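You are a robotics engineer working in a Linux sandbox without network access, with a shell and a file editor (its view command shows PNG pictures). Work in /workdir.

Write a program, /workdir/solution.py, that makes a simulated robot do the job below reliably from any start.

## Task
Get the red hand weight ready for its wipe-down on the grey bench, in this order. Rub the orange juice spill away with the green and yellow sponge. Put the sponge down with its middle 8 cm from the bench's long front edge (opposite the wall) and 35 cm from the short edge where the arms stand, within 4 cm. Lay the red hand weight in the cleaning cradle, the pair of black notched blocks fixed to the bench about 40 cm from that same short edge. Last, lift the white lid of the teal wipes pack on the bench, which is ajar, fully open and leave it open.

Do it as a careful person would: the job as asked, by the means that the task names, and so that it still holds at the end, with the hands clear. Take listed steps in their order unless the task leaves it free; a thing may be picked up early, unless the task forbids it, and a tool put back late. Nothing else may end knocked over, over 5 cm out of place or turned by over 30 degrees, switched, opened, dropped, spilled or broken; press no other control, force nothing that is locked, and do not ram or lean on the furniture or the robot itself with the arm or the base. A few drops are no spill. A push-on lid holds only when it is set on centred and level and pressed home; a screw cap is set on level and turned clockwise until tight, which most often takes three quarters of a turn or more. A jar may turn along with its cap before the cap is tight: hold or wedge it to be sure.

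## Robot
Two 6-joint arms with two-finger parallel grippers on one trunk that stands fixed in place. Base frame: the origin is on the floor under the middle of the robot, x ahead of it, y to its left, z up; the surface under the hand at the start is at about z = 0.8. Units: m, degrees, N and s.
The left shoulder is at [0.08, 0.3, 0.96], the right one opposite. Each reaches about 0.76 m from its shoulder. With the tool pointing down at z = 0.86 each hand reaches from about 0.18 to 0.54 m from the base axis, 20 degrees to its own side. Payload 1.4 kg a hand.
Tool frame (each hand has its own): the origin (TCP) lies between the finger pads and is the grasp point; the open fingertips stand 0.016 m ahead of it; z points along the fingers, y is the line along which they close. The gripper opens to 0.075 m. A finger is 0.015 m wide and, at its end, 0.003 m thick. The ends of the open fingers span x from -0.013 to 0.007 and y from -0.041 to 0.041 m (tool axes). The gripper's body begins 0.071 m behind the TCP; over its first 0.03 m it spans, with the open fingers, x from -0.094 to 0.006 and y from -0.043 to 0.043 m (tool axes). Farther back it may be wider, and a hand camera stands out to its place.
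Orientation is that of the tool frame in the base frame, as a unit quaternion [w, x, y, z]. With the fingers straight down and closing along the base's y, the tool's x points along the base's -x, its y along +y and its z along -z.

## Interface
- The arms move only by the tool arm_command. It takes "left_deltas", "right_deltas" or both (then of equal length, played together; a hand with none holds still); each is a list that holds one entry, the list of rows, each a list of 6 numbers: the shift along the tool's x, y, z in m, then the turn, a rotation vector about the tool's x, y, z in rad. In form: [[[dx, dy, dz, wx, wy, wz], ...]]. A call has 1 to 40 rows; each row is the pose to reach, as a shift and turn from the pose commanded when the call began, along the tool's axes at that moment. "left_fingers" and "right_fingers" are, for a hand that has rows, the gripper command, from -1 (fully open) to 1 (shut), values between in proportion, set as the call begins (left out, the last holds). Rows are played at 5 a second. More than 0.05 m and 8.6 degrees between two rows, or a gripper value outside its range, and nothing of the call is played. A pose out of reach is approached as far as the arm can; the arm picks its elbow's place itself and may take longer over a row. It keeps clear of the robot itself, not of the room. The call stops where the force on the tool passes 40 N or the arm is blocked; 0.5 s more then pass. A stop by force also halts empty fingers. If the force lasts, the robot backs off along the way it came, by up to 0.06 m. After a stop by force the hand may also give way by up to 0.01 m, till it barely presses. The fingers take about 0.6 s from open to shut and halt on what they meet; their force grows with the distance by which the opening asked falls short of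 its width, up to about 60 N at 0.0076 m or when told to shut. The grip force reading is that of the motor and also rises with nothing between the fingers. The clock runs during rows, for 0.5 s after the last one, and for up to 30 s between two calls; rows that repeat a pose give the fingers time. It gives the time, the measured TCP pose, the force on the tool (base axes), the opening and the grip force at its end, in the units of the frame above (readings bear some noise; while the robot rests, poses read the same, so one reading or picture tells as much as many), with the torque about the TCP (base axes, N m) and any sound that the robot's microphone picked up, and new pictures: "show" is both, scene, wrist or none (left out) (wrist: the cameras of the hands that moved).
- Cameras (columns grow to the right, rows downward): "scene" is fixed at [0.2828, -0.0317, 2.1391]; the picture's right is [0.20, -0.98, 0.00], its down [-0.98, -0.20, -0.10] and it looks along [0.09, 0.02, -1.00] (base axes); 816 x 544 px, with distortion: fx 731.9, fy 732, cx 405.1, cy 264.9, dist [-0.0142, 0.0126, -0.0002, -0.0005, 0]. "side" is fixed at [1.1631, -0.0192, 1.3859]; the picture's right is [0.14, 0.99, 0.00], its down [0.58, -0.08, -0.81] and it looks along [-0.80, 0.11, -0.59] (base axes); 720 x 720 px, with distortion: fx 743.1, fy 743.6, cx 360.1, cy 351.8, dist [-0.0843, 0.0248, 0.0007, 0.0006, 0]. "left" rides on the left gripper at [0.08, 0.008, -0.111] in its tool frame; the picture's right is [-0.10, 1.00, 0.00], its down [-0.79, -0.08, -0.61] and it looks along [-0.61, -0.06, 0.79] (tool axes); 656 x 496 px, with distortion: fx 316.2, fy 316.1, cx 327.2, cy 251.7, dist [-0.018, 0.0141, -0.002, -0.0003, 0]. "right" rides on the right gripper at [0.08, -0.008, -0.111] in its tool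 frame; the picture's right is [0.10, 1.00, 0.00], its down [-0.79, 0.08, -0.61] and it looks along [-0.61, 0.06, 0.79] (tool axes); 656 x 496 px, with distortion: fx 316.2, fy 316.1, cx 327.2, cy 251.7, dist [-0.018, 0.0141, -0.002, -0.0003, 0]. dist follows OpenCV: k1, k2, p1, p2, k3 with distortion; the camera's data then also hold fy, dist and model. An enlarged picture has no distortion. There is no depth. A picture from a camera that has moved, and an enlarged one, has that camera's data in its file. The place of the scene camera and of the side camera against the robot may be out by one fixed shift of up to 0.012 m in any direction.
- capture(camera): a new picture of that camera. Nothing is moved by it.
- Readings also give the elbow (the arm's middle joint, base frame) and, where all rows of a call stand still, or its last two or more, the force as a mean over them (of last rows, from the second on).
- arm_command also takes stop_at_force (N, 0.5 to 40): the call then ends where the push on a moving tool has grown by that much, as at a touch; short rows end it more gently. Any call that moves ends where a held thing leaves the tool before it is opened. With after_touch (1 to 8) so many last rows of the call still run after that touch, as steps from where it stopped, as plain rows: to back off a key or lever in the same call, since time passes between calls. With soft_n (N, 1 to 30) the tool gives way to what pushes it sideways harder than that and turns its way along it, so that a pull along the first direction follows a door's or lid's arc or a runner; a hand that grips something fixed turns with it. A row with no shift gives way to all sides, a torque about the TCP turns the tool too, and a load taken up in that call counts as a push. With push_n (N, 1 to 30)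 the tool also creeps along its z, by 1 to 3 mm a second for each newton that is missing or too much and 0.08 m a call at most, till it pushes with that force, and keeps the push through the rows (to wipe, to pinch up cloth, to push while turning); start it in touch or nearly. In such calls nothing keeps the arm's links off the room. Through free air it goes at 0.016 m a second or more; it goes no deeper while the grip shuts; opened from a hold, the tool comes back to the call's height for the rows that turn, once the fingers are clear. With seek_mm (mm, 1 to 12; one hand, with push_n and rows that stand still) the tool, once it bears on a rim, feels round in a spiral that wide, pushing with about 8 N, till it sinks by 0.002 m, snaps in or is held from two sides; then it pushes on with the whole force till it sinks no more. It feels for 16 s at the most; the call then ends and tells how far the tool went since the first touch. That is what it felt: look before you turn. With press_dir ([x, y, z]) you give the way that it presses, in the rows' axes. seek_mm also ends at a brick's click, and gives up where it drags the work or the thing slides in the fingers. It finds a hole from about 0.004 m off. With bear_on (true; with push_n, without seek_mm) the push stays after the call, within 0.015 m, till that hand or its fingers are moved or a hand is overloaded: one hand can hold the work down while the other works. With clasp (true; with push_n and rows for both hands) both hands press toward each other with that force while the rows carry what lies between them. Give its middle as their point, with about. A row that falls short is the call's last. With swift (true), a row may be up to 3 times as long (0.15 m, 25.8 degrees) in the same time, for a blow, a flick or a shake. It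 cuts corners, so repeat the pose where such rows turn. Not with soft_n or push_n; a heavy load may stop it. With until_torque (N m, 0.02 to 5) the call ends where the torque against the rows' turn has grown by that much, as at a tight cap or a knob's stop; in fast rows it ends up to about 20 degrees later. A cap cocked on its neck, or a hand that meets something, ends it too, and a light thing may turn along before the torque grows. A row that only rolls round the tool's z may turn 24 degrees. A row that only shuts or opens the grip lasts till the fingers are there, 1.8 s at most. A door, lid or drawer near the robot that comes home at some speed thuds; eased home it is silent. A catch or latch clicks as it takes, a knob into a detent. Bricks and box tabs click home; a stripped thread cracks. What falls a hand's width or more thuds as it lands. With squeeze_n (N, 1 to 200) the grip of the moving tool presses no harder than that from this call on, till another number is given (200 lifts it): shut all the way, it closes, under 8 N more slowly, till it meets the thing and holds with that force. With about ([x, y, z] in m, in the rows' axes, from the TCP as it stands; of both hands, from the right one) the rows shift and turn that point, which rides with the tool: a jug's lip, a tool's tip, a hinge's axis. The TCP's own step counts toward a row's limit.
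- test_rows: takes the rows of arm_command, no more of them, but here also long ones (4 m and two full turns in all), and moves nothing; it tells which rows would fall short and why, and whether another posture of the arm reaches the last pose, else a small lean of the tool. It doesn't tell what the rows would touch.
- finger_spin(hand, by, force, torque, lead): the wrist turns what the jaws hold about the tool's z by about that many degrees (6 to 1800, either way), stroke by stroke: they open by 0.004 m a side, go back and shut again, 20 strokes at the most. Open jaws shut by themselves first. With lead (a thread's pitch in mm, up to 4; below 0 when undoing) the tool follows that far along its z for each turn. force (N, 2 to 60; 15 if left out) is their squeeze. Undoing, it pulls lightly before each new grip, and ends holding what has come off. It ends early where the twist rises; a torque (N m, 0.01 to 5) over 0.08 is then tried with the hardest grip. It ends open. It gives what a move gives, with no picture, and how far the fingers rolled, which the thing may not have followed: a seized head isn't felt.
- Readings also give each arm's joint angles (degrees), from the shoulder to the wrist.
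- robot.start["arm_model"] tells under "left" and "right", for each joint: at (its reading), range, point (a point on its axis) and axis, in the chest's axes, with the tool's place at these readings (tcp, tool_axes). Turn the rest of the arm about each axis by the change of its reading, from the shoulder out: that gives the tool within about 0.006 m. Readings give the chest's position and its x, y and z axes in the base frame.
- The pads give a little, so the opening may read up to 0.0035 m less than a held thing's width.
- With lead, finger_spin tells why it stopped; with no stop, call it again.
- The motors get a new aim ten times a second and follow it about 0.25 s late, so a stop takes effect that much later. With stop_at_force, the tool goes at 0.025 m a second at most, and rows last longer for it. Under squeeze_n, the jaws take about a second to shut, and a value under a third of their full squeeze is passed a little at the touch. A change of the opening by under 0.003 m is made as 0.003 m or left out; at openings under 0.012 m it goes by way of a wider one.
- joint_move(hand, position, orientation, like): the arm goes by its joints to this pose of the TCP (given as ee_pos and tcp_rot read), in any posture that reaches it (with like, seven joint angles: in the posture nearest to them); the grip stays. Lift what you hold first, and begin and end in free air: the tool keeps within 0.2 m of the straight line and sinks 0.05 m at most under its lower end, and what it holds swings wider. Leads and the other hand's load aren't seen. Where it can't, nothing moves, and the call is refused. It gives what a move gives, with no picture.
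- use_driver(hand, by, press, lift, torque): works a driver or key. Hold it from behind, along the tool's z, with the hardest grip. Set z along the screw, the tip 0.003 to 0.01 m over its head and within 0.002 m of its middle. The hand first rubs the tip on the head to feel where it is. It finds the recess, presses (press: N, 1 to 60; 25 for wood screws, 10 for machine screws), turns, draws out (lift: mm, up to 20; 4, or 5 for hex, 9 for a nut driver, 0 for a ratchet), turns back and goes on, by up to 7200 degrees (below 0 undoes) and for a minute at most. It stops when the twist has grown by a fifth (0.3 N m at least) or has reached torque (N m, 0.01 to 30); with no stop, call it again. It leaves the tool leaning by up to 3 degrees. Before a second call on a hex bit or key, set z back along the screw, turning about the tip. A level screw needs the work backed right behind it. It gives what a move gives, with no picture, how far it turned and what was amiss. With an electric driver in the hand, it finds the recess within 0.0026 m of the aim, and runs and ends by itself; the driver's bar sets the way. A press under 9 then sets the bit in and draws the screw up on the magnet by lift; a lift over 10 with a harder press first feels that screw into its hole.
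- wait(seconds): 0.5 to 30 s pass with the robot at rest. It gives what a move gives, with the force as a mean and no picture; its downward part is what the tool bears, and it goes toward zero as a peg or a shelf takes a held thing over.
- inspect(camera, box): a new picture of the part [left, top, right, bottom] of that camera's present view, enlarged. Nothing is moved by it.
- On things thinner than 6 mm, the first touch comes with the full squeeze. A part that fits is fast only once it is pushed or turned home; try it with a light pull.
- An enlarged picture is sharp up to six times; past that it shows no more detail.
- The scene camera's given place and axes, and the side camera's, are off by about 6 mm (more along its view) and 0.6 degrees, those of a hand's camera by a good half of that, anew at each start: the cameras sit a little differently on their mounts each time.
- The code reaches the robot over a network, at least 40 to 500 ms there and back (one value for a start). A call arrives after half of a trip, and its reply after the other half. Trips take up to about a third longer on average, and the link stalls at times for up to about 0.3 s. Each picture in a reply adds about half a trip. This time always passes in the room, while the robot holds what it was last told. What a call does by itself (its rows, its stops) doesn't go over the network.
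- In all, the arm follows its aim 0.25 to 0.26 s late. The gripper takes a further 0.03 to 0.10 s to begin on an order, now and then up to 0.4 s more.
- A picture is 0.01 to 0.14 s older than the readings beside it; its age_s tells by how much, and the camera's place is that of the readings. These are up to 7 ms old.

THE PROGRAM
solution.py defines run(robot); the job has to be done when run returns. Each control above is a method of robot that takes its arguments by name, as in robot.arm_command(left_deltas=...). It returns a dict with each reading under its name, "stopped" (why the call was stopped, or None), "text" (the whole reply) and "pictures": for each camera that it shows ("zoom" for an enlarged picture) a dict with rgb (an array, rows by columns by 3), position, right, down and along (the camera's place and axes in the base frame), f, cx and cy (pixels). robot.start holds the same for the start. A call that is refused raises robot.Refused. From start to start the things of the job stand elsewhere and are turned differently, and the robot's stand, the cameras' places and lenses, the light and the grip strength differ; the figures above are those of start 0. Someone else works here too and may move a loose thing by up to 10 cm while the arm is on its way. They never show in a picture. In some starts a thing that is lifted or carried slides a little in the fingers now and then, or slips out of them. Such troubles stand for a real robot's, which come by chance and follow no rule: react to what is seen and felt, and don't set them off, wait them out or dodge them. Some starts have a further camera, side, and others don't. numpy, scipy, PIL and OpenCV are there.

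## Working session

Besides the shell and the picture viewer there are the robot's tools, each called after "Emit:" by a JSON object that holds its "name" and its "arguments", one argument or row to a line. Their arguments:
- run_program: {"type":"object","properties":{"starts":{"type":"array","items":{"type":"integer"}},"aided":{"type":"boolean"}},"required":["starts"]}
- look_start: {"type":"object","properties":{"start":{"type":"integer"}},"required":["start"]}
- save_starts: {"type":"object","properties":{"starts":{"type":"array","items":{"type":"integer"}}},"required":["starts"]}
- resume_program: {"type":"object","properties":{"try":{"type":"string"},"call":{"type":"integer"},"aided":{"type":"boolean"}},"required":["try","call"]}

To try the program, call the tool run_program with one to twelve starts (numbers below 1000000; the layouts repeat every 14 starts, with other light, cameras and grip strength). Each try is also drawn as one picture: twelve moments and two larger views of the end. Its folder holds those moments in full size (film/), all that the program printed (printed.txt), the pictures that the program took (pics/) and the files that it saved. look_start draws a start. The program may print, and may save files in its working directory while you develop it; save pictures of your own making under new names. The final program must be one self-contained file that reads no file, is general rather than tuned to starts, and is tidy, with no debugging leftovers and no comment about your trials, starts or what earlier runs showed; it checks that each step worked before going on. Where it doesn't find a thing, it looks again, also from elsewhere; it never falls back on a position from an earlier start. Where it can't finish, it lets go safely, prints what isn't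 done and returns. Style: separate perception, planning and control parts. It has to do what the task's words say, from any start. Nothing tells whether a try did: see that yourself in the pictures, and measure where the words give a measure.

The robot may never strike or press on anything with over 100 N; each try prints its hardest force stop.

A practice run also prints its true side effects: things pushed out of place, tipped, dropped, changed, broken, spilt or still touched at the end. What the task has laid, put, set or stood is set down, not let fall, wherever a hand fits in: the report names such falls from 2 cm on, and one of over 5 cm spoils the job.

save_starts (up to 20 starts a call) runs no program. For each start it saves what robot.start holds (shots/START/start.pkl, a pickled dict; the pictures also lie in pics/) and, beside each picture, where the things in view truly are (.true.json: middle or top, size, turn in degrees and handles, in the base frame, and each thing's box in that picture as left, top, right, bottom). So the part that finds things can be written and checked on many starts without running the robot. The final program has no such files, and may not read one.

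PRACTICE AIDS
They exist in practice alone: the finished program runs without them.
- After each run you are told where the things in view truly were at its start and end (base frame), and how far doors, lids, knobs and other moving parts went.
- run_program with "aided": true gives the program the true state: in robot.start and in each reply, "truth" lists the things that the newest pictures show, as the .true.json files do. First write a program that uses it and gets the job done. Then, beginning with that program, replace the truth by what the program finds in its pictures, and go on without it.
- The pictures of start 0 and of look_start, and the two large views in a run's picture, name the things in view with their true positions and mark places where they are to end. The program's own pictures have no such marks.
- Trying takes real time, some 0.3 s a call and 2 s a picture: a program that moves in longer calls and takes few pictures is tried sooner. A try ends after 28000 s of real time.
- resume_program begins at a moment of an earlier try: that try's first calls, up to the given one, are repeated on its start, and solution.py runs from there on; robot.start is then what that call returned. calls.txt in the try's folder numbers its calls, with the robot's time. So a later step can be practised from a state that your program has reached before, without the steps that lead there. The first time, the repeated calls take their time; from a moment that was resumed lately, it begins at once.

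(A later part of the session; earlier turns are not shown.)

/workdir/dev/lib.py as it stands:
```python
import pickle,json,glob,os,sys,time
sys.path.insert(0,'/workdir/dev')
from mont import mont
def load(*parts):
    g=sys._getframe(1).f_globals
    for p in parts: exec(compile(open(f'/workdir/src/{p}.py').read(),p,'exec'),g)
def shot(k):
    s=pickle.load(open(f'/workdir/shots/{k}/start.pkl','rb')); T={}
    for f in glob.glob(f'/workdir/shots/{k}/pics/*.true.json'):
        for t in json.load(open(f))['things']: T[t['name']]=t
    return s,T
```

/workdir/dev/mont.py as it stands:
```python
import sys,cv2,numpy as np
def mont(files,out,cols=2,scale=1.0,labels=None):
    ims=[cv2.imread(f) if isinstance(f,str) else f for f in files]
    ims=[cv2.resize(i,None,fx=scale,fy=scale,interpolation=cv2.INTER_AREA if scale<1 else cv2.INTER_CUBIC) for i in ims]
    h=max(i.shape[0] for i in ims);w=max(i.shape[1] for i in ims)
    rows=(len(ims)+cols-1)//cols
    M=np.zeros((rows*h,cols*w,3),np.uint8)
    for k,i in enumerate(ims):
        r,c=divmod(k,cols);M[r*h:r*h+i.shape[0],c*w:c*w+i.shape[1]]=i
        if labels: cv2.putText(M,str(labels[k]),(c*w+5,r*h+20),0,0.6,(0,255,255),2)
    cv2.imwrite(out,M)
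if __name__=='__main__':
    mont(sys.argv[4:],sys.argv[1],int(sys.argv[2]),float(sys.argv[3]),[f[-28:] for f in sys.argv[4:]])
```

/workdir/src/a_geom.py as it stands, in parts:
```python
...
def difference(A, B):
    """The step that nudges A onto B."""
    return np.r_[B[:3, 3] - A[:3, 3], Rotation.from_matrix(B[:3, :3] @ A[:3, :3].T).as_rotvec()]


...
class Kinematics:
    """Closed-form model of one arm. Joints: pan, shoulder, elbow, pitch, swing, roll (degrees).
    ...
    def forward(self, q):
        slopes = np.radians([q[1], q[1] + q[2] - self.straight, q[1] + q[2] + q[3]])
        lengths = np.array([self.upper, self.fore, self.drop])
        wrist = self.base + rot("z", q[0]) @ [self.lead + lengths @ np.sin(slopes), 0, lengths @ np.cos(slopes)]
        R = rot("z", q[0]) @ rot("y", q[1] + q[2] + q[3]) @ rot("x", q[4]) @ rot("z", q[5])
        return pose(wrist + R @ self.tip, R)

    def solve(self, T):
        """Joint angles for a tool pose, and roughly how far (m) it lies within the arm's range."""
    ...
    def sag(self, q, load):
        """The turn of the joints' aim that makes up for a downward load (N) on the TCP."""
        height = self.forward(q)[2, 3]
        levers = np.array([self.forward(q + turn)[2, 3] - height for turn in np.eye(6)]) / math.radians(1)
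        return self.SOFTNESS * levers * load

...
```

Emit:
{"name": "run_program", "arguments": {
  "starts": [5,10,8],
  "aided": true
}}

```text
start 5: the program ran to its end; ended at 219 s after 104 calls; force stops 0; side effects: none; picture: runs/014_start5/film.png
truly, at the start (base frame, m): sponge middle [0.603, 0.294, 0.816]; hand weight middle [0.416, 0.213, 0.826], turned -108.0 degrees; right cleaning cradle top [0.73, -0.06, 0.804], turned 90.0 degrees; bench wipes pack lid middle [0.487, -0.045, 0.873], turned to 30.0 degrees (shut 0.0, open 150.0); paper cup middle [0.41, -0.33, 0.856], turned 90.0 degrees; dial middle [0.53, -0.33, 0.848], turned to 0.0 degrees (shut 0.0, open 355.0); kitchen timer middle [0.53, -0.33, 0.817], turned -180.0 degrees; wet wipe middle [0.48, -0.045, 0.834], its own corners [[0.498, 0.035, 0.833], [0.462, 0.035, 0.834], [0.462, -0.125, 0.834], [0.498, -0.125, 0.833]], 39% lying open; wipes pack middle [0.48, -0.045, 0.823], turned 180.0 degrees; right bench drawer middle [0.627, 0.17, 0.66], slid to 0.0 (shut 0.0, open 0.36)
truly, at the end (base frame, m): sponge middle [0.681, 0.259, 0.816]; hand weight middle [0.73, -0.064, 0.833], turned -2.0 degrees; right cleaning cradle top [0.73, -0.06, 0.804], turned 90.0 degrees; bench wipes pack lid middle [0.555, -0.045, 0.865], turned to 150.0 degrees (shut 0.0, open 150.0); paper cup middle [0.41, -0.33, 0.856], turned 90.0 degrees; dial middle [0.53, -0.33, 0.848], turned to 0.0 degrees (shut 0.0, open 355.0); kitchen timer middle [0.53, -0.33, 0.817], turned -180.0 degrees; wet wipe middle [0.482, -0.045, 0.834], its own corners [[0.5, 0.035, 0.833], [0.464, 0.035, 0.834], [0.465, -0.125, 0.834], [0.501, -0.125, 0.833]], 40% lying open; wipes pack middle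 [0.482, -0.045, 0.823], turned -180.0 degrees
truly, parts that move: bench wipes pack lid turns from 0 (shut) to 150 (open) degrees: 30 at the start, 30 to 150 on the way, 150 at the end; dial turns from 0 (shut) to 355 (open) degrees: 0 at the start, 0 to 0 on the way, 0 at the end; right bench drawer slides from 0 (shut) to 360 (open) mm: 0 at the start, 0 to 0 on the way, 0 at the end; kitchen scale tare button slides from 0 (shut) to 2 (open) mm: -0 at the start, -0 to -0 on the way, -0 at the end; middle bench drawer slides from 0 (shut) to 360 (open) mm: 0 at the start, 0 to 0 on the way, 0 at the end
.1] [-2.8 -2.2  0.7] mount [  76.9   10.7 -102.9] bias [0. 0. 0. 0. 0. 0.]
   [45] sight err [ 2.9  4.8 -3.2] [-3.2 -2.1  0.4] mount [  76.9   10.7 -102.9] bias [ 0.   0.   0.  -0.3  0.2 -0.2]
   [45] approach Plan(0.69 t0.0 l0.0) q [ 9. 56. 60. 51. 40. 76.] tilt 45
   [48] grasp p [0.598 0.319 0.824] F [-3.3, -0.2, 1.6] w 0.0387 g 5.0 off [ 1.1 -0.5 -0.6] [-0.5 -0.   0. ]
[48|95s] wipe left 4
   [49] check_landed p [0.639 0.182 0.821] F [-2.9, 1.7, 5.1] w 0.0391 g 5.9 off [-1.2 -1.4 -2.2] [0.1 0.1 0.4] q [-12.  51.  74.  12.  -0.   4.]
   [54] look_for_spill (array([0.009, 0.006]), array([0.641, 0.1  ]))
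[54|118s] wipe left 6
   [55] check_landed p [0.635 0.131 0.819] F [0.2, 0.8, 7.6] w 0.0391 g 5.7 off [-1.8 -1.3 -4.4] [ 0.2  0.3 -0.3] q [-15.  55.  67.  18.  10.  14.]
   [60] look_for_spill clean
   [61] check_landed p [0.659 0.265 0.823] F [-2.1, -0.3, 3.1] w 0.0387 g 5.3 off [ 0.3 -1.6  0.3] [-0.3 -0.4 -0. ] q [-5. 53. 72. 13. -3.  1.]
   [66] survey sponge T([0.683, 0.263, 0.816] yaw 178) weight T([0.401, 0.175, 0.826] yaw 72) pack T([0.478, -0.045, 0.8] yaw 90) cradle T([0.729, -0.06, 0.8] yaw 90) goal [0.679 0.265]
   [67] look_for_spill clean
[67|150s] cradle_weight
[67|150s] bring_weight right .
   [71] sight err [-1.8 -8.1 -3.1] [-2.5  1.2 -1.1] mount [  72.5   -5.9 -101.2] bias [0. 0. 0. 0. 0. 0.]
   [74] sight err [-0.1 -7.9 -5.4] [-2.8  1.3 -1.2] mount [  72.5   -5.9 -101.2] bias [ 0.   0.1 -0.8  0.1  0.   0. ]
   [74] approach Plan(0.66 t35 l6) q [ 51.  58.  58.  30. -18. -15.] tilt 35
   [77] grasp p [0.401 0.176 0.829] F [-1.6, -3.3, 1.1] w 0.0288 g 58.2 off [0.6 2.6 1.5] [ 0.7 -0.   0.1]
   [78] check_landed p [ 0.732 -0.061  0.843] F [-12.8, -4.8, 2.9] w 0.0288 g 58.0 off [ 3.9  0.2 11.8] [ 0.6 -0.9  0.2] q [ 18.  70.  50.   0. -23. -76.]
   [83] survey sponge T([0.683, 0.263, 0.816] yaw 178) weight T([0.733, -0.064, 0.826] yaw 88) pack T([0.478, -0.045, 0.8] yaw 90) cradle T([0.729, -0.06, 0.8] yaw 90) goal [0.679 0.265]
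   [84] look_for_spill clean
[84|188s] open_lid
   [88] sight err [  7.7   0.8 -10.8] [-1.6  1.2 -2.1] mount [  72.5   -5.9 -101.2] bias [0. 0. 0. 0. 0. 0.]
   [92] sight err [  9.5  -0.7 -11.8] [-1.3  1.4 -1.3] mount [  72.5   -5.9 -101.2] bias [ 0.  -0.1 -0.6  0.1  0.4 -0.5]
   [102] survey sponge T([0.683, 0.263, 0.816] yaw 178) weight T([0.733, -0.064, 0.826] yaw 88) pack T([0.48, -0.045, 0.8] yaw 90) cradle T([0.729, -0.06, 0.8] yaw 90) goal [0.679 0.265]
   [104] look_for_spill clean
All done.
calls 104 real 724

start 10: the program ran to its end; ended at 194 s after 111 calls; force stops 0; side effects: none; picture: runs/014_start10/film.png
truly, at the start (base frame, m): sponge middle [0.68, 0.262, 0.816]; hand weight middle [0.476, 0.274, 0.826], turned 13.0 degrees; right cleaning cradle top [0.73, -0.06, 0.804], turned 90.0 degrees; bench wipes pack lid middle [0.487, -0.045, 0.873], turned to 30.0 degrees (shut 0.0, open 150.0); paper cup middle [0.41, -0.33, 0.856], turned 90.0 degrees; dial middle [0.53, -0.33, 0.848], turned to 0.0 degrees (shut 0.0, open 355.0); kitchen timer middle [0.53, -0.33, 0.817], turned -180.0 degrees; wet wipe middle [0.48, -0.045, 0.834], its own corners [[0.498, 0.035, 0.833], [0.462, 0.035, 0.834], [0.462, -0.125, 0.834], [0.498, -0.125, 0.833]], 39% lying open; wipes pack middle [0.48, -0.045, 0.823], turned 180.0 degrees; right bench drawer middle [0.627, 0.17, 0.66], slid to 0.0 (shut 0.0, open 0.36)
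truly, at the end (base frame, m): sponge middle [0.69, 0.262, 0.816]; hand weight middle [0.73, -0.047, 0.832], turned 0.0 degrees; right cleaning cradle top [0.73, -0.06, 0.804], turned 90.0 degrees; bench wipes pack lid middle [0.487, -0.045, 0.873], turned to 30.0 degrees (shut 0.0, open 150.0); paper cup middle [0.41, -0.33, 0.856], turned 90.0 degrees; dial middle [0.53, -0.33, 0.848], turned to 0.0 degrees (shut 0.0, open 355.0); kitchen timer middle [0.53, -0.33, 0.817], turned -180.0 degrees; wet wipe middle [0.48, -0.045, 0.834], its own corners [[0.498, 0.035, 0.833], [0.462, 0.035, 0.834], [0.462, -0.125, 0.834], [0.498, -0.125, 0.833]], 39% lying open; wipes pack middle [0.48, -0.045, 0.823], turned 180.0 degrees
truly, parts that move: bench wipes pack lid turns from 0 (shut) to 150 (open) degrees: 30 at the start, 30 to 30 on the way, 30 at the end; dial turns from 0 (shut) to 355 (open) degrees: 0 at the start, 0 to 0 on the way, 0 at the end; right bench drawer slides from 0 (shut) to 360 (open) mm: 0 at the start, 0 to 0 on the way, 0 at the end; kitchen scale tare button slides from 0 (shut) to 2 (open) mm: -0 at the start, -0 to -0 on the way, -0 at the end; middle bench drawer slides from 0 (shut) to 360 (open) mm: 0 at the start, 0 to 0 on the way, 0 at the end
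e weight can't be reached
   [96] survey sponge T([0.697, 0.266, 0.816] yaw 172) weight T([0.739, -0.042, 0.826] yaw 89) pack T([0.488, -0.042, 0.8] yaw 89) cradle T([0.735, -0.056, 0.8] yaw 90) goal [0.689 0.263]
   [97] look_for_spill clean
[97|176s] cradle_weight
[97|176s] bring_weight right .
Setback: the weight can't be reached
   [98] survey sponge T([0.697, 0.266, 0.816] yaw 172) weight T([0.739, -0.042, 0.826] yaw 89) pack T([0.488, -0.042, 0.8] yaw 90) cradle T([0.735, -0.056, 0.8] yaw 90) goal [0.689 0.263]
   [99] look_for_spill clean
[99|176s] cradle_weight
[99|176s] bring_weight right .
Setback: the weight can't be reached
   [100] survey sponge T([0.697, 0.266, 0.816] yaw 172) weight T([0.739, -0.042, 0.826] yaw 89) pack T([0.488, -0.042, 0.8] yaw 90) cradle T([0.735, -0.056, 0.8] yaw 90) goal [0.689 0.263]
   [101] look_for_spill clean
[101|176s] cradle_weight
[101|176s] bring_weight right .
Setback: the weight can't be reached
   [102] survey sponge T([0.697, 0.266, 0.816] yaw 172) weight T([0.739, -0.042, 0.826] yaw 89) pack T([0.488, -0.041, 0.8] yaw 89) cradle T([0.735, -0.056, 0.8] yaw 90) goal [0.689 0.263]
   [103] look_for_spill clean
[103|176s] cradle_weight
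[103|176s] bring_weight right .
Setback: the weight can't be reached
   [104] survey sponge T([0.697, 0.266, 0.816] yaw 172) weight T([0.739, -0.042, 0.826] yaw 89) pack T([0.488, -0.042, 0.8] yaw 89) cradle T([0.735, -0.056, 0.8] yaw 90) goal [0.689 0.263]
   [105] look_for_spill clean
[105|176s] cradle_weight
[105|176s] bring_weight right .
Setback: the weight can't be reached
   [106] survey sponge T([0.697, 0.266, 0.816] yaw 172) weight T([0.739, -0.042, 0.826] yaw 89) pack T([0.488, -0.042, 0.8] yaw 90) cradle T([0.735, -0.056, 0.8] yaw 90) goal [0.689 0.263]
   [107] look_for_spill clean
[107|176s] cradle_weight
[107|176s] bring_weight right .
Setback: the weight can't be reached
   [108] survey sponge T([0.697, 0.266, 0.816] yaw 172) weight T([0.739, -0.042, 0.826] yaw 89) pack T([0.488, -0.042, 0.8] yaw 90) cradle T([0.735, -0.056, 0.8] yaw 90) goal [0.689 0.263]
   [109] look_for_spill clean
[109|176s] cradle_weight
[109|176s] bring_weight right .
Setback: the weight can't be reached
   [110] survey sponge T([0.697, 0.266, 0.816] yaw 172) weight T([0.739, -0.042, 0.826] yaw 89) pack T([0.488, -0.041, 0.8] yaw 90) cradle T([0.735, -0.056, 0.8] yaw 90) goal [0.689 0.263]
   [111] look_for_spill clean
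Not done: lay the weight in the cradle; open the lid
calls 111 real 716

start 8: the program ran to its end; ended at 196 s after 87 calls; force stops 0; side effects: sponge was laid on the spill, not wiped over it; picture: runs/014_start8/film.png
truly, at the start (base frame, m): sponge middle [0.567, 0.156, 0.816]; hand weight middle [0.384, 0.102, 0.826], turned 23.0 degrees; right cleaning cradle top [0.73, -0.16, 0.804], turned 90.0 degrees; bench wipes pack lid middle [0.487, -0.145, 0.873], turned to 30.0 degrees (shut 0.0, open 150.0); paper cup middle [0.41, -0.43, 0.856], turned 90.0 degrees; wet wipe middle [0.48, -0.145, 0.834], its own corners [[0.498, -0.065, 0.833], [0.462, -0.065, 0.834], [0.462, -0.225, 0.834], [0.498, -0.225, 0.833]], 39% lying open; wipes pack middle [0.48, -0.145, 0.823], turned 180.0 degrees; dial middle [0.53, -0.43, 0.848], turned to 0.0 degrees (shut 0.0, open 355.0); kitchen timer middle [0.53, -0.43, 0.817], turned -180.0 degrees; right bench drawer middle [0.627, 0.07, 0.66], slid to 0.0 (shut 0.0, open 0.36); kitchen scale tare button middle [0.795, -0.314, 0.819], slid to -0.0 (shut 0.0, open 0.002)
truly, at the end (base frame, m): sponge middle [0.679, 0.163, 0.816]; hand weight middle [0.729, -0.169, 0.832], turned 1.0 degrees; right cleaning cradle top [0.73, -0.16, 0.804], turned 90.0 degrees; bench wipes pack lid middle [0.555, -0.145, 0.865], turned to 150.0 degrees (shut 0.0, open 150.0); paper cup middle [0.41, -0.43, 0.856], turned 90.0 degrees; wet wipe middle [0.482, -0.145, 0.834], its own corners [[0.501, -0.065, 0.833], [0.465, -0.065, 0.834], [0.464, -0.225, 0.834], [0.5, -0.225, 0.833]], 41% lying open; wipes pack middle [0.482, -0.145, 0.823], turned 180.0 degrees; dial middle [0.53, -0.43, 0.848],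 turned to 0.0 degrees (shut 0.0, open 355.0); kitchen timer middle [0.53, -0.43, 0.817], turned -180.0 degrees
truly, parts that move: bench wipes pack lid turns from 0 (shut) to 150 (open) degrees: 30 at the start, 30 to 150 on the way, 150 at the end; dial turns from 0 (shut) to 355 (open) degrees: 0 at the start, 0 to 0 on the way, 0 at the end; right bench drawer slides from 0 (shut) to 360 (open) mm: 0 at the start, 0 to 0 on the way, 0 at the end; kitchen scale tare button slides from 0 (shut) to 2 (open) mm: -0 at the start, -0 to -0 on the way, -0 at the end
9   2.4] [-1.7 -5.2 -1.9] mount [  80.8    8.2 -111.4] bias [0. 0. 0. 0. 0. 0.]
   [30] sight err [ -3.4 -13.7   4.1] [-1.1 -5.7 -2. ] mount [  80.8    8.2 -111.4] bias [ 0.   0.  -0.2  0.   0.   0. ]
   [30] approach Plan(0.38 t0.0 l0.0) q [-18.  36. 101.   4.  -9. -10.] tilt 45
   [33] grasp p [0.545 0.148 0.827] F [-0.7, 0.3, 1.8] w 0.0371 g 6.3 off [ 5.5 -1.8  3.7] [-0.2 -0.9 -0.1]
[33|69s] wipe left 4
   [34] check_landed p [0.637 0.063 0.822] F [-10.5, 5.0, 5.0] w 0.0371 g 7.0 off [ 0.6 -0.7 -0.7] [-0.1 -0.3 -0.4] q [-20.  63.  52.  25.   2.   1.]
   [39] look_for_spill (array([0.023, 0.015]), array([ 0.635, -0.007]))
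[39|89s] wipe left 6
   [40] check_landed p [0.628 0.023 0.821] F [-7.8, 3.7, 7.0] w 0.0371 g 6.7 off [-1.2 -0.8 -1.8] [ 0.2  0.1 -0.4] q [-24.  66.  46.  29.   3.   1.]
   [45] look_for_spill clean
   [46] check_landed p [0.652 0.157 0.825] F [-12.5, 1.7, 4.0] w 0.0371 g 6.4 off [1.1 1.2 2.5] [-0.5 -0.3  0.1] q [-12.  59.  60.  22.   0.  -1.]
   [51] survey sponge T([0.671, 0.155, 0.816] yaw 166) weight T([0.368, 0.038, 0.826] yaw 84) pack T([0.476, -0.157, 0.8] yaw 90) cradle T([0.725, -0.17, 0.8] yaw 91) goal [0.67  0.152]
   [52] look_for_spill clean
[52|123s] cradle_weight
[52|123s] bring_weight right .
   [56] sight err [ -9.3 -10.8   4.7] [2.4 1.1 0.2] mount [  74.9   -7.7 -101.8] bias [0. 0. 0. 0. 0. 0.]
   [59] sight err [ -9.4 -10.3   2.3] [ 2.3 -0.1 -0.2] mount [  74.9   -7.7 -101.8] bias [-0.   0.5 -0.7  0.2  0.  -0.2]
   [59] approach Plan(0.70 t20 l12) q [ 44.  53.  63.  58. -20. -37.] tilt 23
   [62] grasp p [0.368 0.041 0.825] F [1.8, 0.0, 2.3] w 0.0282 g 56.6 off [-0.8  3.5 -2.7] [0.5 0.4 0.1]
   [63] check_landed p [ 0.723 -0.172  0.829] F [6.7, 1.7, -1.8] w 0.0282 g 57.0 off [-1.1 -1.7 -2.4] [ 0.8  0.4 -0.8] q [ 13.  69.  47.  17. -10. -82.]
   [68] survey sponge T([0.671, 0.155, 0.816] yaw 166) weight T([0.73, -0.179, 0.826] yaw 92) pack T([0.476, -0.157, 0.8] yaw 90) cradle T([0.725, -0.17, 0.8] yaw 91) goal [0.67  0.152]
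   [69] look_for_spill clean
[69|164s] open_lid
   [73] sight err [-0.9 -8.7  3.2] [2.2 0.2 1. ] mount [  74.9   -7.7 -101.8] bias [0. 0. 0. 0. 0. 0.]
   [76] sight err [-1.5 -9.3  3.7] [2.2 0.2 1.1] mount [  74.9   -7.7 -101.8] bias [0.3 0.  0.  0.  0.5 0. ]
   [85] survey sponge T([0.671, 0.155, 0.816] yaw 166) weight T([0.73, -0.179, 0.826] yaw 92) pack T([0.478, -0.157, 0.8] yaw 90) cradle T([0.725, -0.17, 0.8] yaw 91) goal [0.67  0.152]
   [87] look_for_spill clean
All done.
calls 87 real 656
```

```bash
cd /workdir && for k in 5 10 8; do echo == $k; head -62 runs/014_start$k/printed.txt | cut -c1-200 | awk 'NR<=(k==5?24:(k==10?58:34))' k=$k; done
```

```text
== 5
   [3] survey sponge T([0.604, 0.301, 0.816] yaw 111) weight T([0.414, 0.217, 0.826] yaw 162) pack T([0.478, -0.045, 0.8] yaw 89) cradle T([0.729, -0.06, 0.8] yaw 90) goal [0.679 0.265]
   [4] look_for_spill (array([0.076, 0.088]), array([0.653, 0.141]))
[4|6s] use_sponge
[4|6s] bring_weight left .
   [8] sight err [-7.5  4.4  5.3] [-1.2 -1.7  1.1] mount [  78.1   11.1 -104.8] bias [0. 0. 0. 0. 0. 0.]
   [11] sight err [-6.6  4.7  6.2] [-1.2 -1.8  1.1] mount [  78.1   11.1 -104.8] bias [ 0.   0.1 -0.5  0.   0.   0. ]
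   [11] approach Plan(0.93 t26 l0) q [-13.  20. 120.  16.   2.   6.] tilt 26
   [14] grasp p [0.417 0.216 0.828] F [-2.3, 0.3, 0.7] w 0.0291 g 58.2 off [ 3.7 -1.4  0.5] [-0.2 -0.4 -0. ]
   STOP 15 stopped in row 7 (left hand): the held thing left the tool; the commanded pose is now the measured one
Setback: stopped in row 7 (left hand): the held thing left the tool; the commanded pose is now the measured one
Setback: the weight is not in the fingers
   [17] survey sponge T([0.604, 0.301, 0.816] yaw 111) weight T([0.412, 0.217, 0.826] yaw 162) pack T([0.478, -0.045, 0.8] yaw 90) cradle T([0.729, -0.06, 0.8] yaw 90) goal [0.679 0.265]
   [17] look_for_spill (array([0.076, 0.088]), array([0.653, 0.141]))
[17|30s] use_sponge
[17|30s] bring_weight left .
Setback: the weight has been moved
   [22] survey sponge T([0.604, 0.301, 0.816] yaw 111) weight T([0.449, 0.155, 0.826] yaw 161) pack T([0.478, -0.045, 0.8] yaw 90) cradle T([0.729, -0.06, 0.8] yaw 90) goal [0.679 0.265]
   [22] look_for_spill (array([0.076, 0.088]), array([0.653, 0.141]))
[22|41s] use_sponge
[22|41s] bring_weight left .
   [26] sight err [-7.   4.2  5.2] [-1.4 -2.4  1.8] mount [  76.9   10.7 -102.9] bias [0. 0. 0. 0. 0. 0.]
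   [29] sight err [-6.7  4.4  5.5] [-1.6 -2.1  2. ] mount [  76.9   10.7 -102.9] bias [ 0.   0.3 -0.6  0.   0.   0. ]
   [29] approach Plan(0.93 t8 l0) q [-21.  44.  78.  52.  -1.   0.] tilt 8
   [32] grasp p [0.446 0.156 0.822] F [0.4, 0.1, 1.9] w 0.0282 g 57.9 off [-2.2  1.5 -6. ] [0.2 0.7 0.1]
== 10
   [3] survey sponge T([0.687, 0.266, 0.816] yaw 99) weight T([0.484, 0.277, 0.826] yaw 103) pack T([0.488, -0.042, 0.8] yaw 90) cradle T([0.735, -0.056, 0.8] yaw 90) goal [0.689 0.263]
   [4] look_for_spill (array([0.077, 0.089]), array([0.659, 0.142]))
[4|6s] use_sponge
[4|6s] bring_weight left .
   [8] sight err [5.5 6.6 3.2] [-0.9 -0.  -0.3] mount [  80.3   10.  -104.9] bias [0. 0. 0. 0. 0. 0.]
   [11] sight err [6.3 6.7 1.6] [-0.8  0.4 -0.5] mount [  79.9   10.4 -105.1] bias [0. 0. 0. 0. 0. 0.]
   [11] approach Plan(0.97 t26 l0) q [ 0. 35. 94. 44. 25. 76.] tilt 26
   [14] grasp p [0.482 0.278 0.825] F [0.4, 0.7, 1.5] w 0.0288 g 55.8 off [-1.3  0.1 -2.4] [0.1 0.4 0.2]
   [15] check_landed p [0.409 0.173 0.825] F [-1.3, 0.9, -1.5] w 0.029 g 56.3 off [ 0.1 -1.7 -2.6] [-0.2 -0.1 -0.2] q [-16.  29. 104.  47.  25.  92.]
   [20] survey sponge T([0.687, 0.266, 0.816] yaw 99) weight T([0.415, 0.173, 0.826] yaw 72) pack T([0.488, -0.042, 0.8] yaw 90) cradle T([0.735, -0.056, 0.8] yaw 90) goal [0.689 0.263]
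   [20] look_for_spill (array([0.077, 0.089]), array([0.659, 0.142]))
[20|40s] use_sponge
   [24] sight err [ 12.7   9.9 -13.5] [ 0.5  0.8 -1.6] mount [  79.9   10.4 -105.1] bias [0. 0. 0. 0. 0. 0.]
   [27] sight err [ 12.6   6.8 -13. ] [ 1.   0.5 -1.5] mount [  80.2   10.3 -105. ] bias [ 0.   0.   0.  -0.2  0.   0. ]
   [27] approach Plan(0.46 t0.0 l0.0 turn) q [-11.  45.  84.   8. -15. -16.] tilt 45
   [34] survey sponge T([0.704, 0.274, 0.816] yaw 127) weight T([0.415, 0.174, 0.826] yaw 72) pack T([0.488, -0.042, 0.8] yaw 90) cradle T([0.735, -0.056, 0.8] yaw 90) goal [0.689 0.263]
   [34] look_for_spill (array([0.077, 0.089]), array([0.659, 0.142]))
[34|67s] use_sponge
   [38] sight err [ 11.7  -3.8 -13. ] [-1.5  0.2 -0.6] mount [  80.2   10.3 -105. ] bias [0. 0. 0. 0. 0. 0.]
   [41] sight err [ 12.9  -1.8 -13.1] [-2.1  0.3 -1. ] mount [  80.2   10.3 -105. ] bias [-0.1  0.1  0.   0.  -0.1  0. ]
   [41] approach Plan(0.34 t0.0 l0.0) q [ 3. 59. 56. 26. 25. 44.] tilt 46
   [44] grasp p [0.696 0.288 0.832] F [-3.9, 0.1, 0.4] w 0.0367 g 4.7 off [ 3.7 -2.1  5. ] [-0.1 -0.7  0.1]
[44|85s] wipe left 4
   [45] check_landed p [0.663 0.171 0.823] F [1.3, 0.2, 5.8] w 0.037 g 4.9 off [ 0.4 -2.9  0.5] [-0.5  0.   0.1] q [-7. 59. 56. 29. 27. 34.]
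   [50] look_for_spill (array([0.015, 0.013]), array([0.641, 0.106]))
[50|105s] wipe left 6
   [51] check_landed p [0.645 0.136 0.822] F [1.3, 0.3, 7.6] w 0.037 g 5.5 off [ 0.2 -1.9 -1.3] [ 0.  -0.2 -0.2] q [-12.  53.  69.  18.  19.  23.]
   [56] look_for_spill clean
   [57] check_landed p [0.673 0.263 0.83 ] F [1.4, -0.1, 4.4] w 0.0367 g 4.4 off [ 3.4 -1.3  6.9] [-0.2 -1.1 -0.2] q [-4. 50. 75.  9. -2.  0.]
   [62] survey sponge T([0.697, 0.266, 0.816] yaw 172) weight T([0.415, 0.173, 0.826] yaw 72) pack T([0.488, -0.042, 0.8] yaw 90) cradle T([0.735, -0.056, 0.8] yaw 90) goal [0.689 0.263]
   [63] look_for_spill clean
[63|136s] cradle_weight
[63|136s] bring_weight right .
   [67] sight err [  9.9 -17.6 -11. ] [-4.2  2.7 -1.2] mount [ 76.1  -8.  -99.3] bias [0. 0. 0. 0. 0. 0.]
   [70] sight err [  9.8 -15.  -12.8] [-4.3  3.6 -0.6] mount [ 76.1  -8.  -99.3] bias [-0.1  0.5 -0.4  0.  -0.3  0. ]
   [70] approach Plan(0.66 t35 l12) q [ 50.  59.  55.  31. -22. -13.] tilt 37
   [76] grasp p [0.412 0.174 0.83 ] F [-6.2, -5.6, 0.8] w 0.0294 g 56.1 off [-2.5  1.9  2. ] [0.5 0.6 0.4]
   [77] check_landed p [ 0.738 -0.055  0.843] F [11.2, 4.4, 0.0] w 0.0294 g 55.9 off [ 3.9  1.9 12.1] [-0.6 -2.4  0.6] q [ 20.  68.  55.  -7. -21. -76.]
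   [82] survey sponge T([0.697, 0.266, 0.816] yaw 172) weight T([0.739, -0.042, 0.826] yaw 89) pack T([0.488, -0.042, 0.8] yaw 90) cradle T([0.735, -0.056, 0.8] yaw 90) goal [0.689 0.263]
   [83] look_for_spill clean
[83|176s] cradle_weight
[83|176s] bring_weight right .
Setback: the weight can't be reached
   [84] survey sponge T([0.697, 0.266, 0.816] yaw 172) weight T([0.739, -0.042, 0.826] yaw 89) pack T([0.488, -0.042, 0.8] yaw 90) cradle T([0.735, -0.056, 0.8] yaw 90) goal [0.689 0.263]
   [85] look_for_spill clean
[85|176s] cradle_weight
[85|176s] bring_weight right .
Setback: the weight can't be reached
   [86] survey sponge T([0.697, 0.266, 0.816] yaw 172) weight T([0.739, -0.042, 0.826] yaw 89) pack T([0.488, -0.042, 0.8] yaw 90) cradle T([0.735, -0.056, 0.8] yaw 90) goal [0.689 0.263]
   [87] look_for_spill clean
[87|176s] cradle_weight
[87|176s] bring_weight right .
Setback: the weight can't be reached
   [88] survey sponge T([0.697, 0.266, 0.816] yaw 172) weight T([0.739, -0.042, 0.826] yaw 89) pack T([0.488, -0.042, 0.8] yaw 89) cradle T([0.735, -0.056, 0.8] yaw 90) goal [0.689 0.263]
   [89] look_for_spill clean
[89|176s] cradle_weight
[89|176s] bring_weight right .
Setback: the weight can't be reached
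== 8
   [3] survey sponge T([0.559, 0.148, 0.816] yaw 173) weight T([0.376, 0.092, 0.826] yaw 113) pack T([0.476, -0.157, 0.8] yaw 90) cradle T([0.725, -0.17, 0.8] yaw 91) goal [0.67  0.152]
   [4] look_for_spill (array([0.077, 0.089]), array([0.64 , 0.036]))
[4|7s] use_sponge
[4|7s] bring_weight left .
   [8] sight err [-8.5 -2.1 13.1] [-3.6 -1.8 -1.6] mount [  80.8    8.2 -111.4] bias [0. 0. 0. 0. 0. 0.]
   [11] sight err [ -9.7 -11.5   9.7] [-2.7 -3.7 -1.8] mount [  80.8    8.2 -111.4] bias [ 0.   0.1 -0.1 -0.1 -0.   0. ]
   [14] sight err [-10.1 -11.6   9.6] [-2.6 -4.  -1.9] mount [  80.8    8.2 -111.4] bias [ 0.   0.1 -0.1 -0.1  0.1  0. ]
   [14] approach Plan(0.97 t35 l0) q [-25.  21. 120.  15.  21.  34.] tilt 35
   [17] grasp p [0.376 0.093 0.828] F [-3.5, 1.9, 0.3] w 0.0292 g 56.7 off [ 0.5 -0.7  0.2] [-0.  0.  0.]
   [18] check_landed p [0.368 0.041 0.831] F [-6.1, 1.7, -1.6] w 0.0292 g 57.1 off [-3.8  1.   2.9] [ 0.4  0.5 -0.1] q [-30.  31. 103.  34.  31.  60.]
   [23] survey sponge T([0.559, 0.148, 0.816] yaw 173) weight T([0.368, 0.038, 0.826] yaw 83) pack T([0.476, -0.157, 0.8] yaw 90) cradle T([0.725, -0.17, 0.8] yaw 91) goal [0.67  0.152]
   [23] look_for_spill (array([0.077, 0.089]), array([0.64 , 0.036]))
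[23|49s] use_sponge
   [27] sight err [ -3.5 -12.9   2.4] [-1.7 -5.2 -1.9] mount [  80.8    8.2 -111.4] bias [0. 0. 0. 0. 0. 0.]
   [30] sight err [ -3.4 -13.7   4.1] [-1.1 -5.7 -2. ] mount [  80.8    8.2 -111.4] bias [ 0.   0.  -0.2  0.   0.   0. ]
   [30] approach Plan(0.38 t0.0 l0.0) q [-18.  36. 101.   4.  -9. -10.] tilt 45
   [33] grasp p [0.545 0.148 0.827] F [-0.7, 0.3, 1.8] w 0.0371 g 6.3 off [ 5.5 -1.8  3.7] [-0.2 -0.9 -0.1]
[33|69s] wipe left 4
   [34] check_landed p [0.637 0.063 0.822] F [-10.5, 5.0, 5.0] w 0.0371 g 7.0 off [ 0.6 -0.7 -0.7] [-0.1 -0.3 -0.4] q [-20.  63.  52.  25.   2.   1.]
   [39] look_for_spill (array([0.023, 0.015]), array([ 0.635, -0.007]))
[39|89s] wipe left 6
   [40] check_landed p [0.628 0.023 0.821] F [-7.8, 3.7, 7.0] w 0.0371 g 6.7 off [-1.2 -0.8 -1.8] [ 0.2  0.1 -0.4] q [-24.  66.  46.  29.   3.   1.]
   [45] look_for_spill clean
   [46] check_landed p [0.652 0.157 0.825] F [-12.5, 1.7, 4.0] w 0.0371 g 6.4 off [1.1 1.2 2.5] [-0.5 -0.3  0.1] q [-12.  59.  60.  22.   0.  -1.]
   [51] survey sponge T([0.671, 0.155, 0.816] yaw 166) weight T([0.368, 0.038, 0.826] yaw 84) pack T([0.476, -0.157, 0.8] yaw 90) cradle T([0.725, -0.17, 0.8] yaw 91) goal [0.67  0.152]
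   [52] look_for_spill clean
[52|123s] cradle_weight
[52|123s] bring_weight right .
   [56] sight err [ -9.3 -10.8   4.7] [2.4 1.1 0.2] mount [  74.9   -7.7 -101.8] bias [0. 0. 0. 0. 0. 0.]
   [59] sight err [ -9.4 -10.3   2.3] [ 2.3 -0.1 -0.2] mount [  74.9   -7.7 -101.8] bias [-0.   0.5 -0.7  0.2  0.  -0.2]
   [59] approach Plan(0.70 t20 l12) q [ 44.  53.  63.  58. -20. -37.] tilt 23
   [62] grasp p [0.368 0.041 0.825] F [1.8, 0.0, 2.3] w 0.0282 g 56.6 off [-0.8  3.5 -2.7] [0.5 0.4 0.1]
   [63] check_landed p [ 0.723 -0.172  0.829] F [6.7, 1.7, -1.8] w 0.0282 g 57.0 off [-1.1 -1.7 -2.4] [ 0.8  0.4 -0.8] q [ 13.  69.  47.  17. -10. -82.]
   [68] survey sponge T([0.671, 0.155, 0.816] yaw 166) weight T([0.73, -0.179, 0.826] yaw 92) pack T([0.476, -0.157, 0.8] yaw 90) cradle T([0.725, -0.17, 0.8] yaw 91) goal [0.67  0.152]
```

View /workdir/runs/014_start8/film.png

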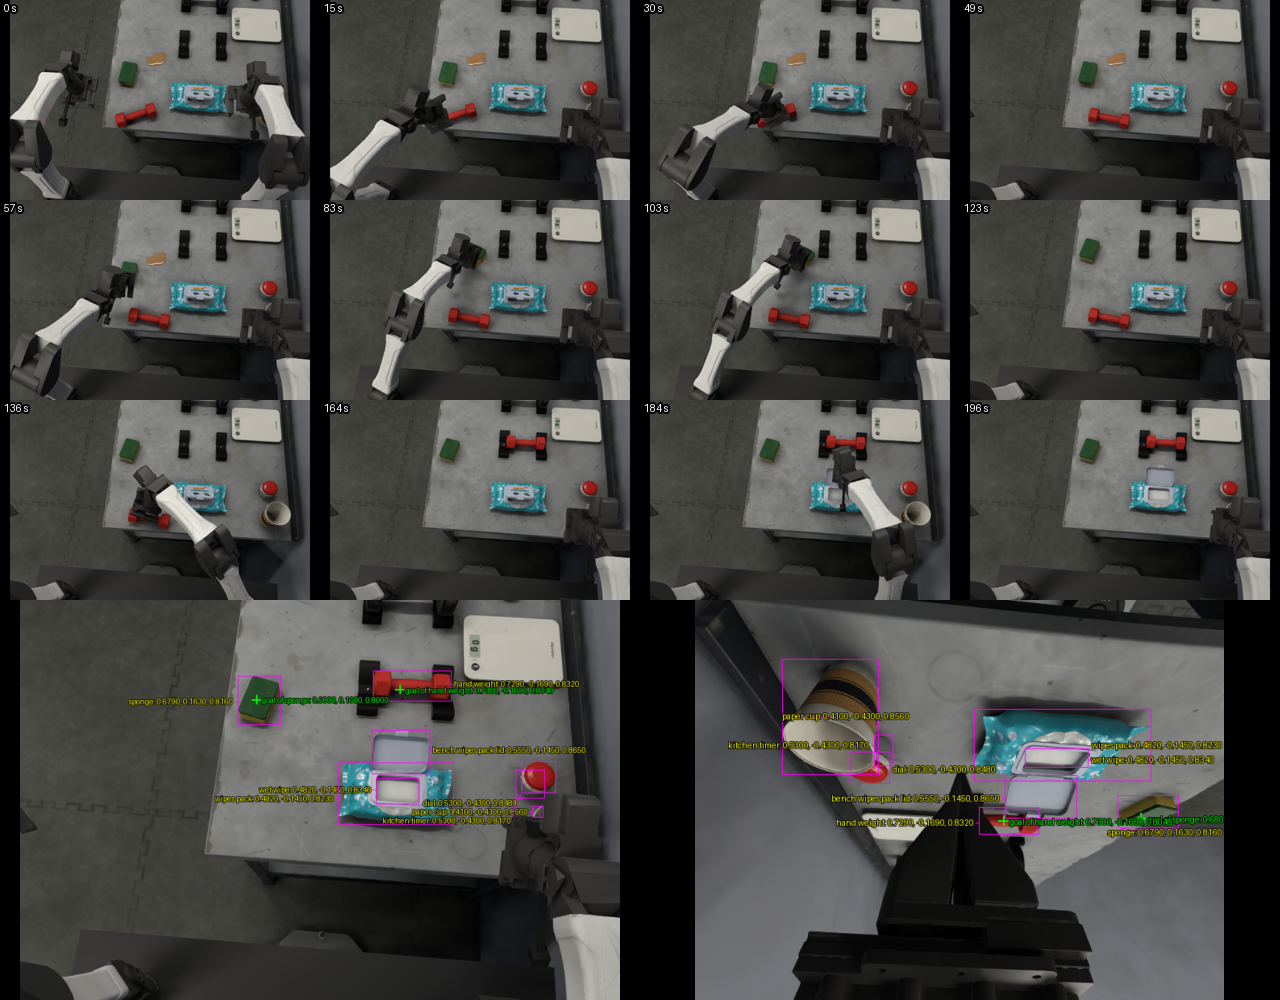

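```bash
cd /workdir && cat > dev/t5.py <<'E'
import sys,pickle; sys.path.insert(0,'dev')
from lib import *
load('a_geom')
np.set_printoptions(precision=1,suppress=True,linewidth=220)
for run in sys.argv[1:]:
    k=int(run.split('start')[1]); s,T=shot(k%14); M={side:Kinematics(s,side) for side in('left','right')}
    for e in pickle.load(open(run+'/log.pkl','rb')):
        if e['kind']=='send' and e['held']=='sponge' and np.min(e['load'])<-3:
            m=M[e['side']]; q=m.solve(e['read'])[0]; a=m.solve(e['aim'])[0]
            d=a-q-m.sag(q,e['load'])-e['bias']
            print(run[-7:],e['n'],'load',e['load'],'rows',len(e['last']),'slack',d,'lag mm',(difference(e['read'],m.forward(q+d))[:3]*1000),'F',e['F'], 'pan N',(d[0]/0.72/np.linalg.norm(e['read'][:2,3]-m.base[:2])).round(1))
E
python3 dev/t5.py runs/014_start{5,8,10}; ls runs/014_start8/pics | tr '\n' ' '
```

```text
_start5 49 load -4 rows 28 slack [ 0.1  0.6  0.2 -0.   0.2  0.2] lag mm [-1.9  0.9 -6.7] F [-2.9, 1.7, 5.1] pan N 0.2
_start5 50 load -4 rows 21 slack [-1.1  0.3 -0.1 -0.4  2.2 -0.7] lag mm [ -4.2 -18.3  -2.4] F [-6.1, 5.2, 2.5] pan N -2.6
_start5 51 load -4 rows 22 slack [ 0.9 -0.4 -0.3  0.1 -1.5  0.7] lag mm [ 5.  12.9  5.5] F [-5.3, -1.1, 2.4] pan N 2.1
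_start5 52 load -4 rows 11 slack [ 0.3 -0.6 -0.   0.   0.5  0.1] lag mm [1.9 1.3 6.1] F [8.1, -1.7, 2.5] pan N 0.7
_start5 55 load -6 rows 21 slack [ 0.   0.4  0.2 -0.1  0.3  0.1] lag mm [-1.8 -0.3 -4.7] F [0.2, 0.8, 7.6] pan N 0.0
_start5 56 load -6 rows 15 slack [-1.4 -0.9 -0.   0.6  2.9 -1. ] lag mm [ -8.5 -22.6   7.6] F [5.9, 1.9, 3.9] pan N -3.4
_start5 57 load -6 rows 16 slack [ 1.   0.4 -0.9  0.4 -0.7  0.6] lag mm [ 6.4 11.6  0.7] F [-4.9, -0.6, 6.1] pan N 2.3
_start5 58 load -6 rows 8 slack [ 0.2  0.2 -0.5  0.4  1.6  0.1] lag mm [-0.3 -2.6  0.6] F [-7.1, 1.6, 6.2] pan N 0.4
_start8 34 load -4 rows 24 slack [-0.2  0.7  0.1  0.3  0.1 -0. ] lag mm [-4.  -0.8 -8.4] F [-10.5, 5.0, 5.0] pan N -0.4
_start8 35 load -4 rows 15 slack [-1.3  0.1 -0.6 -0.1  1.7 -1. ] lag mm [ -5.6 -19.2   2.9] F [-7.5, 5.9, 3.0] pan N -2.9
_start8 36 load -4 rows 16 slack [ 1.   0.5 -0.6  1.5 -1.2  0.9] lag mm [ 2.1 14.9 -4.3] F [-3.4, -1.5, 2.9] pan N 2.2
_start8 37 load -4 rows 8 slack [ 0.1 -0.4  0.   0.1  1.2  0.2] lag mm [-0.5 -2.4  3.4] F [-4.1, 1.5, 3.6] pan N 0.2
_start8 40 load -6 rows 22 slack [-0.1  0.6  0.4 -0.3  0.2  0. ] lag mm [-2.3 -0.5 -7.7] F [-7.8, 3.7, 7.0] pan N -0.2
_start8 41 load -6 rows 15 slack [-1.7 -0.2 -0.5 -0.1  2.7 -1.3] lag mm [ -9.9 -25.7   5.8] F [-7.2, 7.6, 3.7] pan N -3.7
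_start8 42 load -6 rows 16 slack [ 0.8  0.3 -0.3  0.5 -0.7  0.5] lag mm [ 3.6 10.8 -2.1] F [-9.5, 1.4, 5.1] pan N 1.8
_start8 43 load -6 rows 8 slack [-0.1 -0.4 -0.6  0.5  1.3 -0.1] lag mm [-1.1 -5.5  6.7] F [9.6, -4.4, 4.6] pan N -0.3
start10 45 load -4 rows 24 slack [ 0.   0.6  0.5 -0.   0.1  0.3] lag mm [-3.6  0.3 -9.2] F [1.3, 0.2, 5.8] pan N 0.0
start10 46 load -4 rows 17 slack [-1.2 -1.   1.3  0.4  2.4 -1.3] lag mm [-12.5 -17.5   1.7] F [8.1, 1.3, 3.0] pan N -2.8
start10 47 load -4 rows 19 slack [ 1.   0.8 -0.5 -0.7 -1.5  1. ] lag mm [ 7.  14.6 -5.1] F [-12.8, -2.0, 5.1] pan N 2.4
start10 48 load -4 rows 10 slack [ 0.2  0.9 -0.5 -0.1  1.   0.2] lag mm [ 0.6 -1.1 -4.6] F [-10.3, 1.5, 5.8] pan N 0.4
start10 51 load -6 rows 22 slack [-0.   0.5  0.4  0.   0.3  0.2] lag mm [-3.4 -0.  -7.3] F [1.3, 0.3, 7.6] pan N -0.0
start10 52 load -6 rows 15 slack [-1.4 -1.1  0.9  0.9  2.6 -1.4] lag mm [-13.6 -19.7   3.6] F [9.1, 0.7, 3.7] pan N -3.4
start10 53 load -6 rows 16 slack [ 0.7  0.7 -0.4 -0.7 -0.5  0.5] lag mm [ 6.   8.3 -2.9] F [-8.9, 0.0, 7.5] pan N 1.7
start10 54 load -6 rows 9 slack [-0.1  0.5 -0.1  0.1  1.6 -0.3] lag mm [-2.6 -4.8 -3.3] F [-9.9, 1.9, 7.0] pan N -0.2
000_left.json 000_left.png 000_right.json 000_right.png 000_scene.json 000_scene.png 000_side.json 000_side.png 004_scene.json 004_scene.png 005_zoom.json 005_zoom.png 009_scene.json 009_scene.png 010_left.json 010_left.png 012_scene.json 012_scene.png 013_left.json 013_left.png 015_scene.json 015_scene.png 016_left.json 016_left.png 029_scene.json 029_scene.png 033_scene.json 033_scene.png 034_left.json 034_left.png 036_scene.json 036_scene.png 037_left.json 037_left.png 050_zoom.json 050_zoom.png 059_zoom.json 059_zoom.png 067_scene.json 067_scene.png 068_zoom.json 068_zoom.png 072_scene.json 072_scene.png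 073_right.json 073_right.png 075_scene.json 075_scene.png 076_right.json 076_right.png 088_scene.json 088_scene.png 089_zoom.json 089_zoom.png 092_scene.json 092_scene.png 093_right.json 093_right.png 095_scene.json 095_scene.png 096_right.json 096_right.png 107_scene.json 107_scene.png 108_zoom.json 108_zoom.png 109_zoom.json 109_zoom.png 
```

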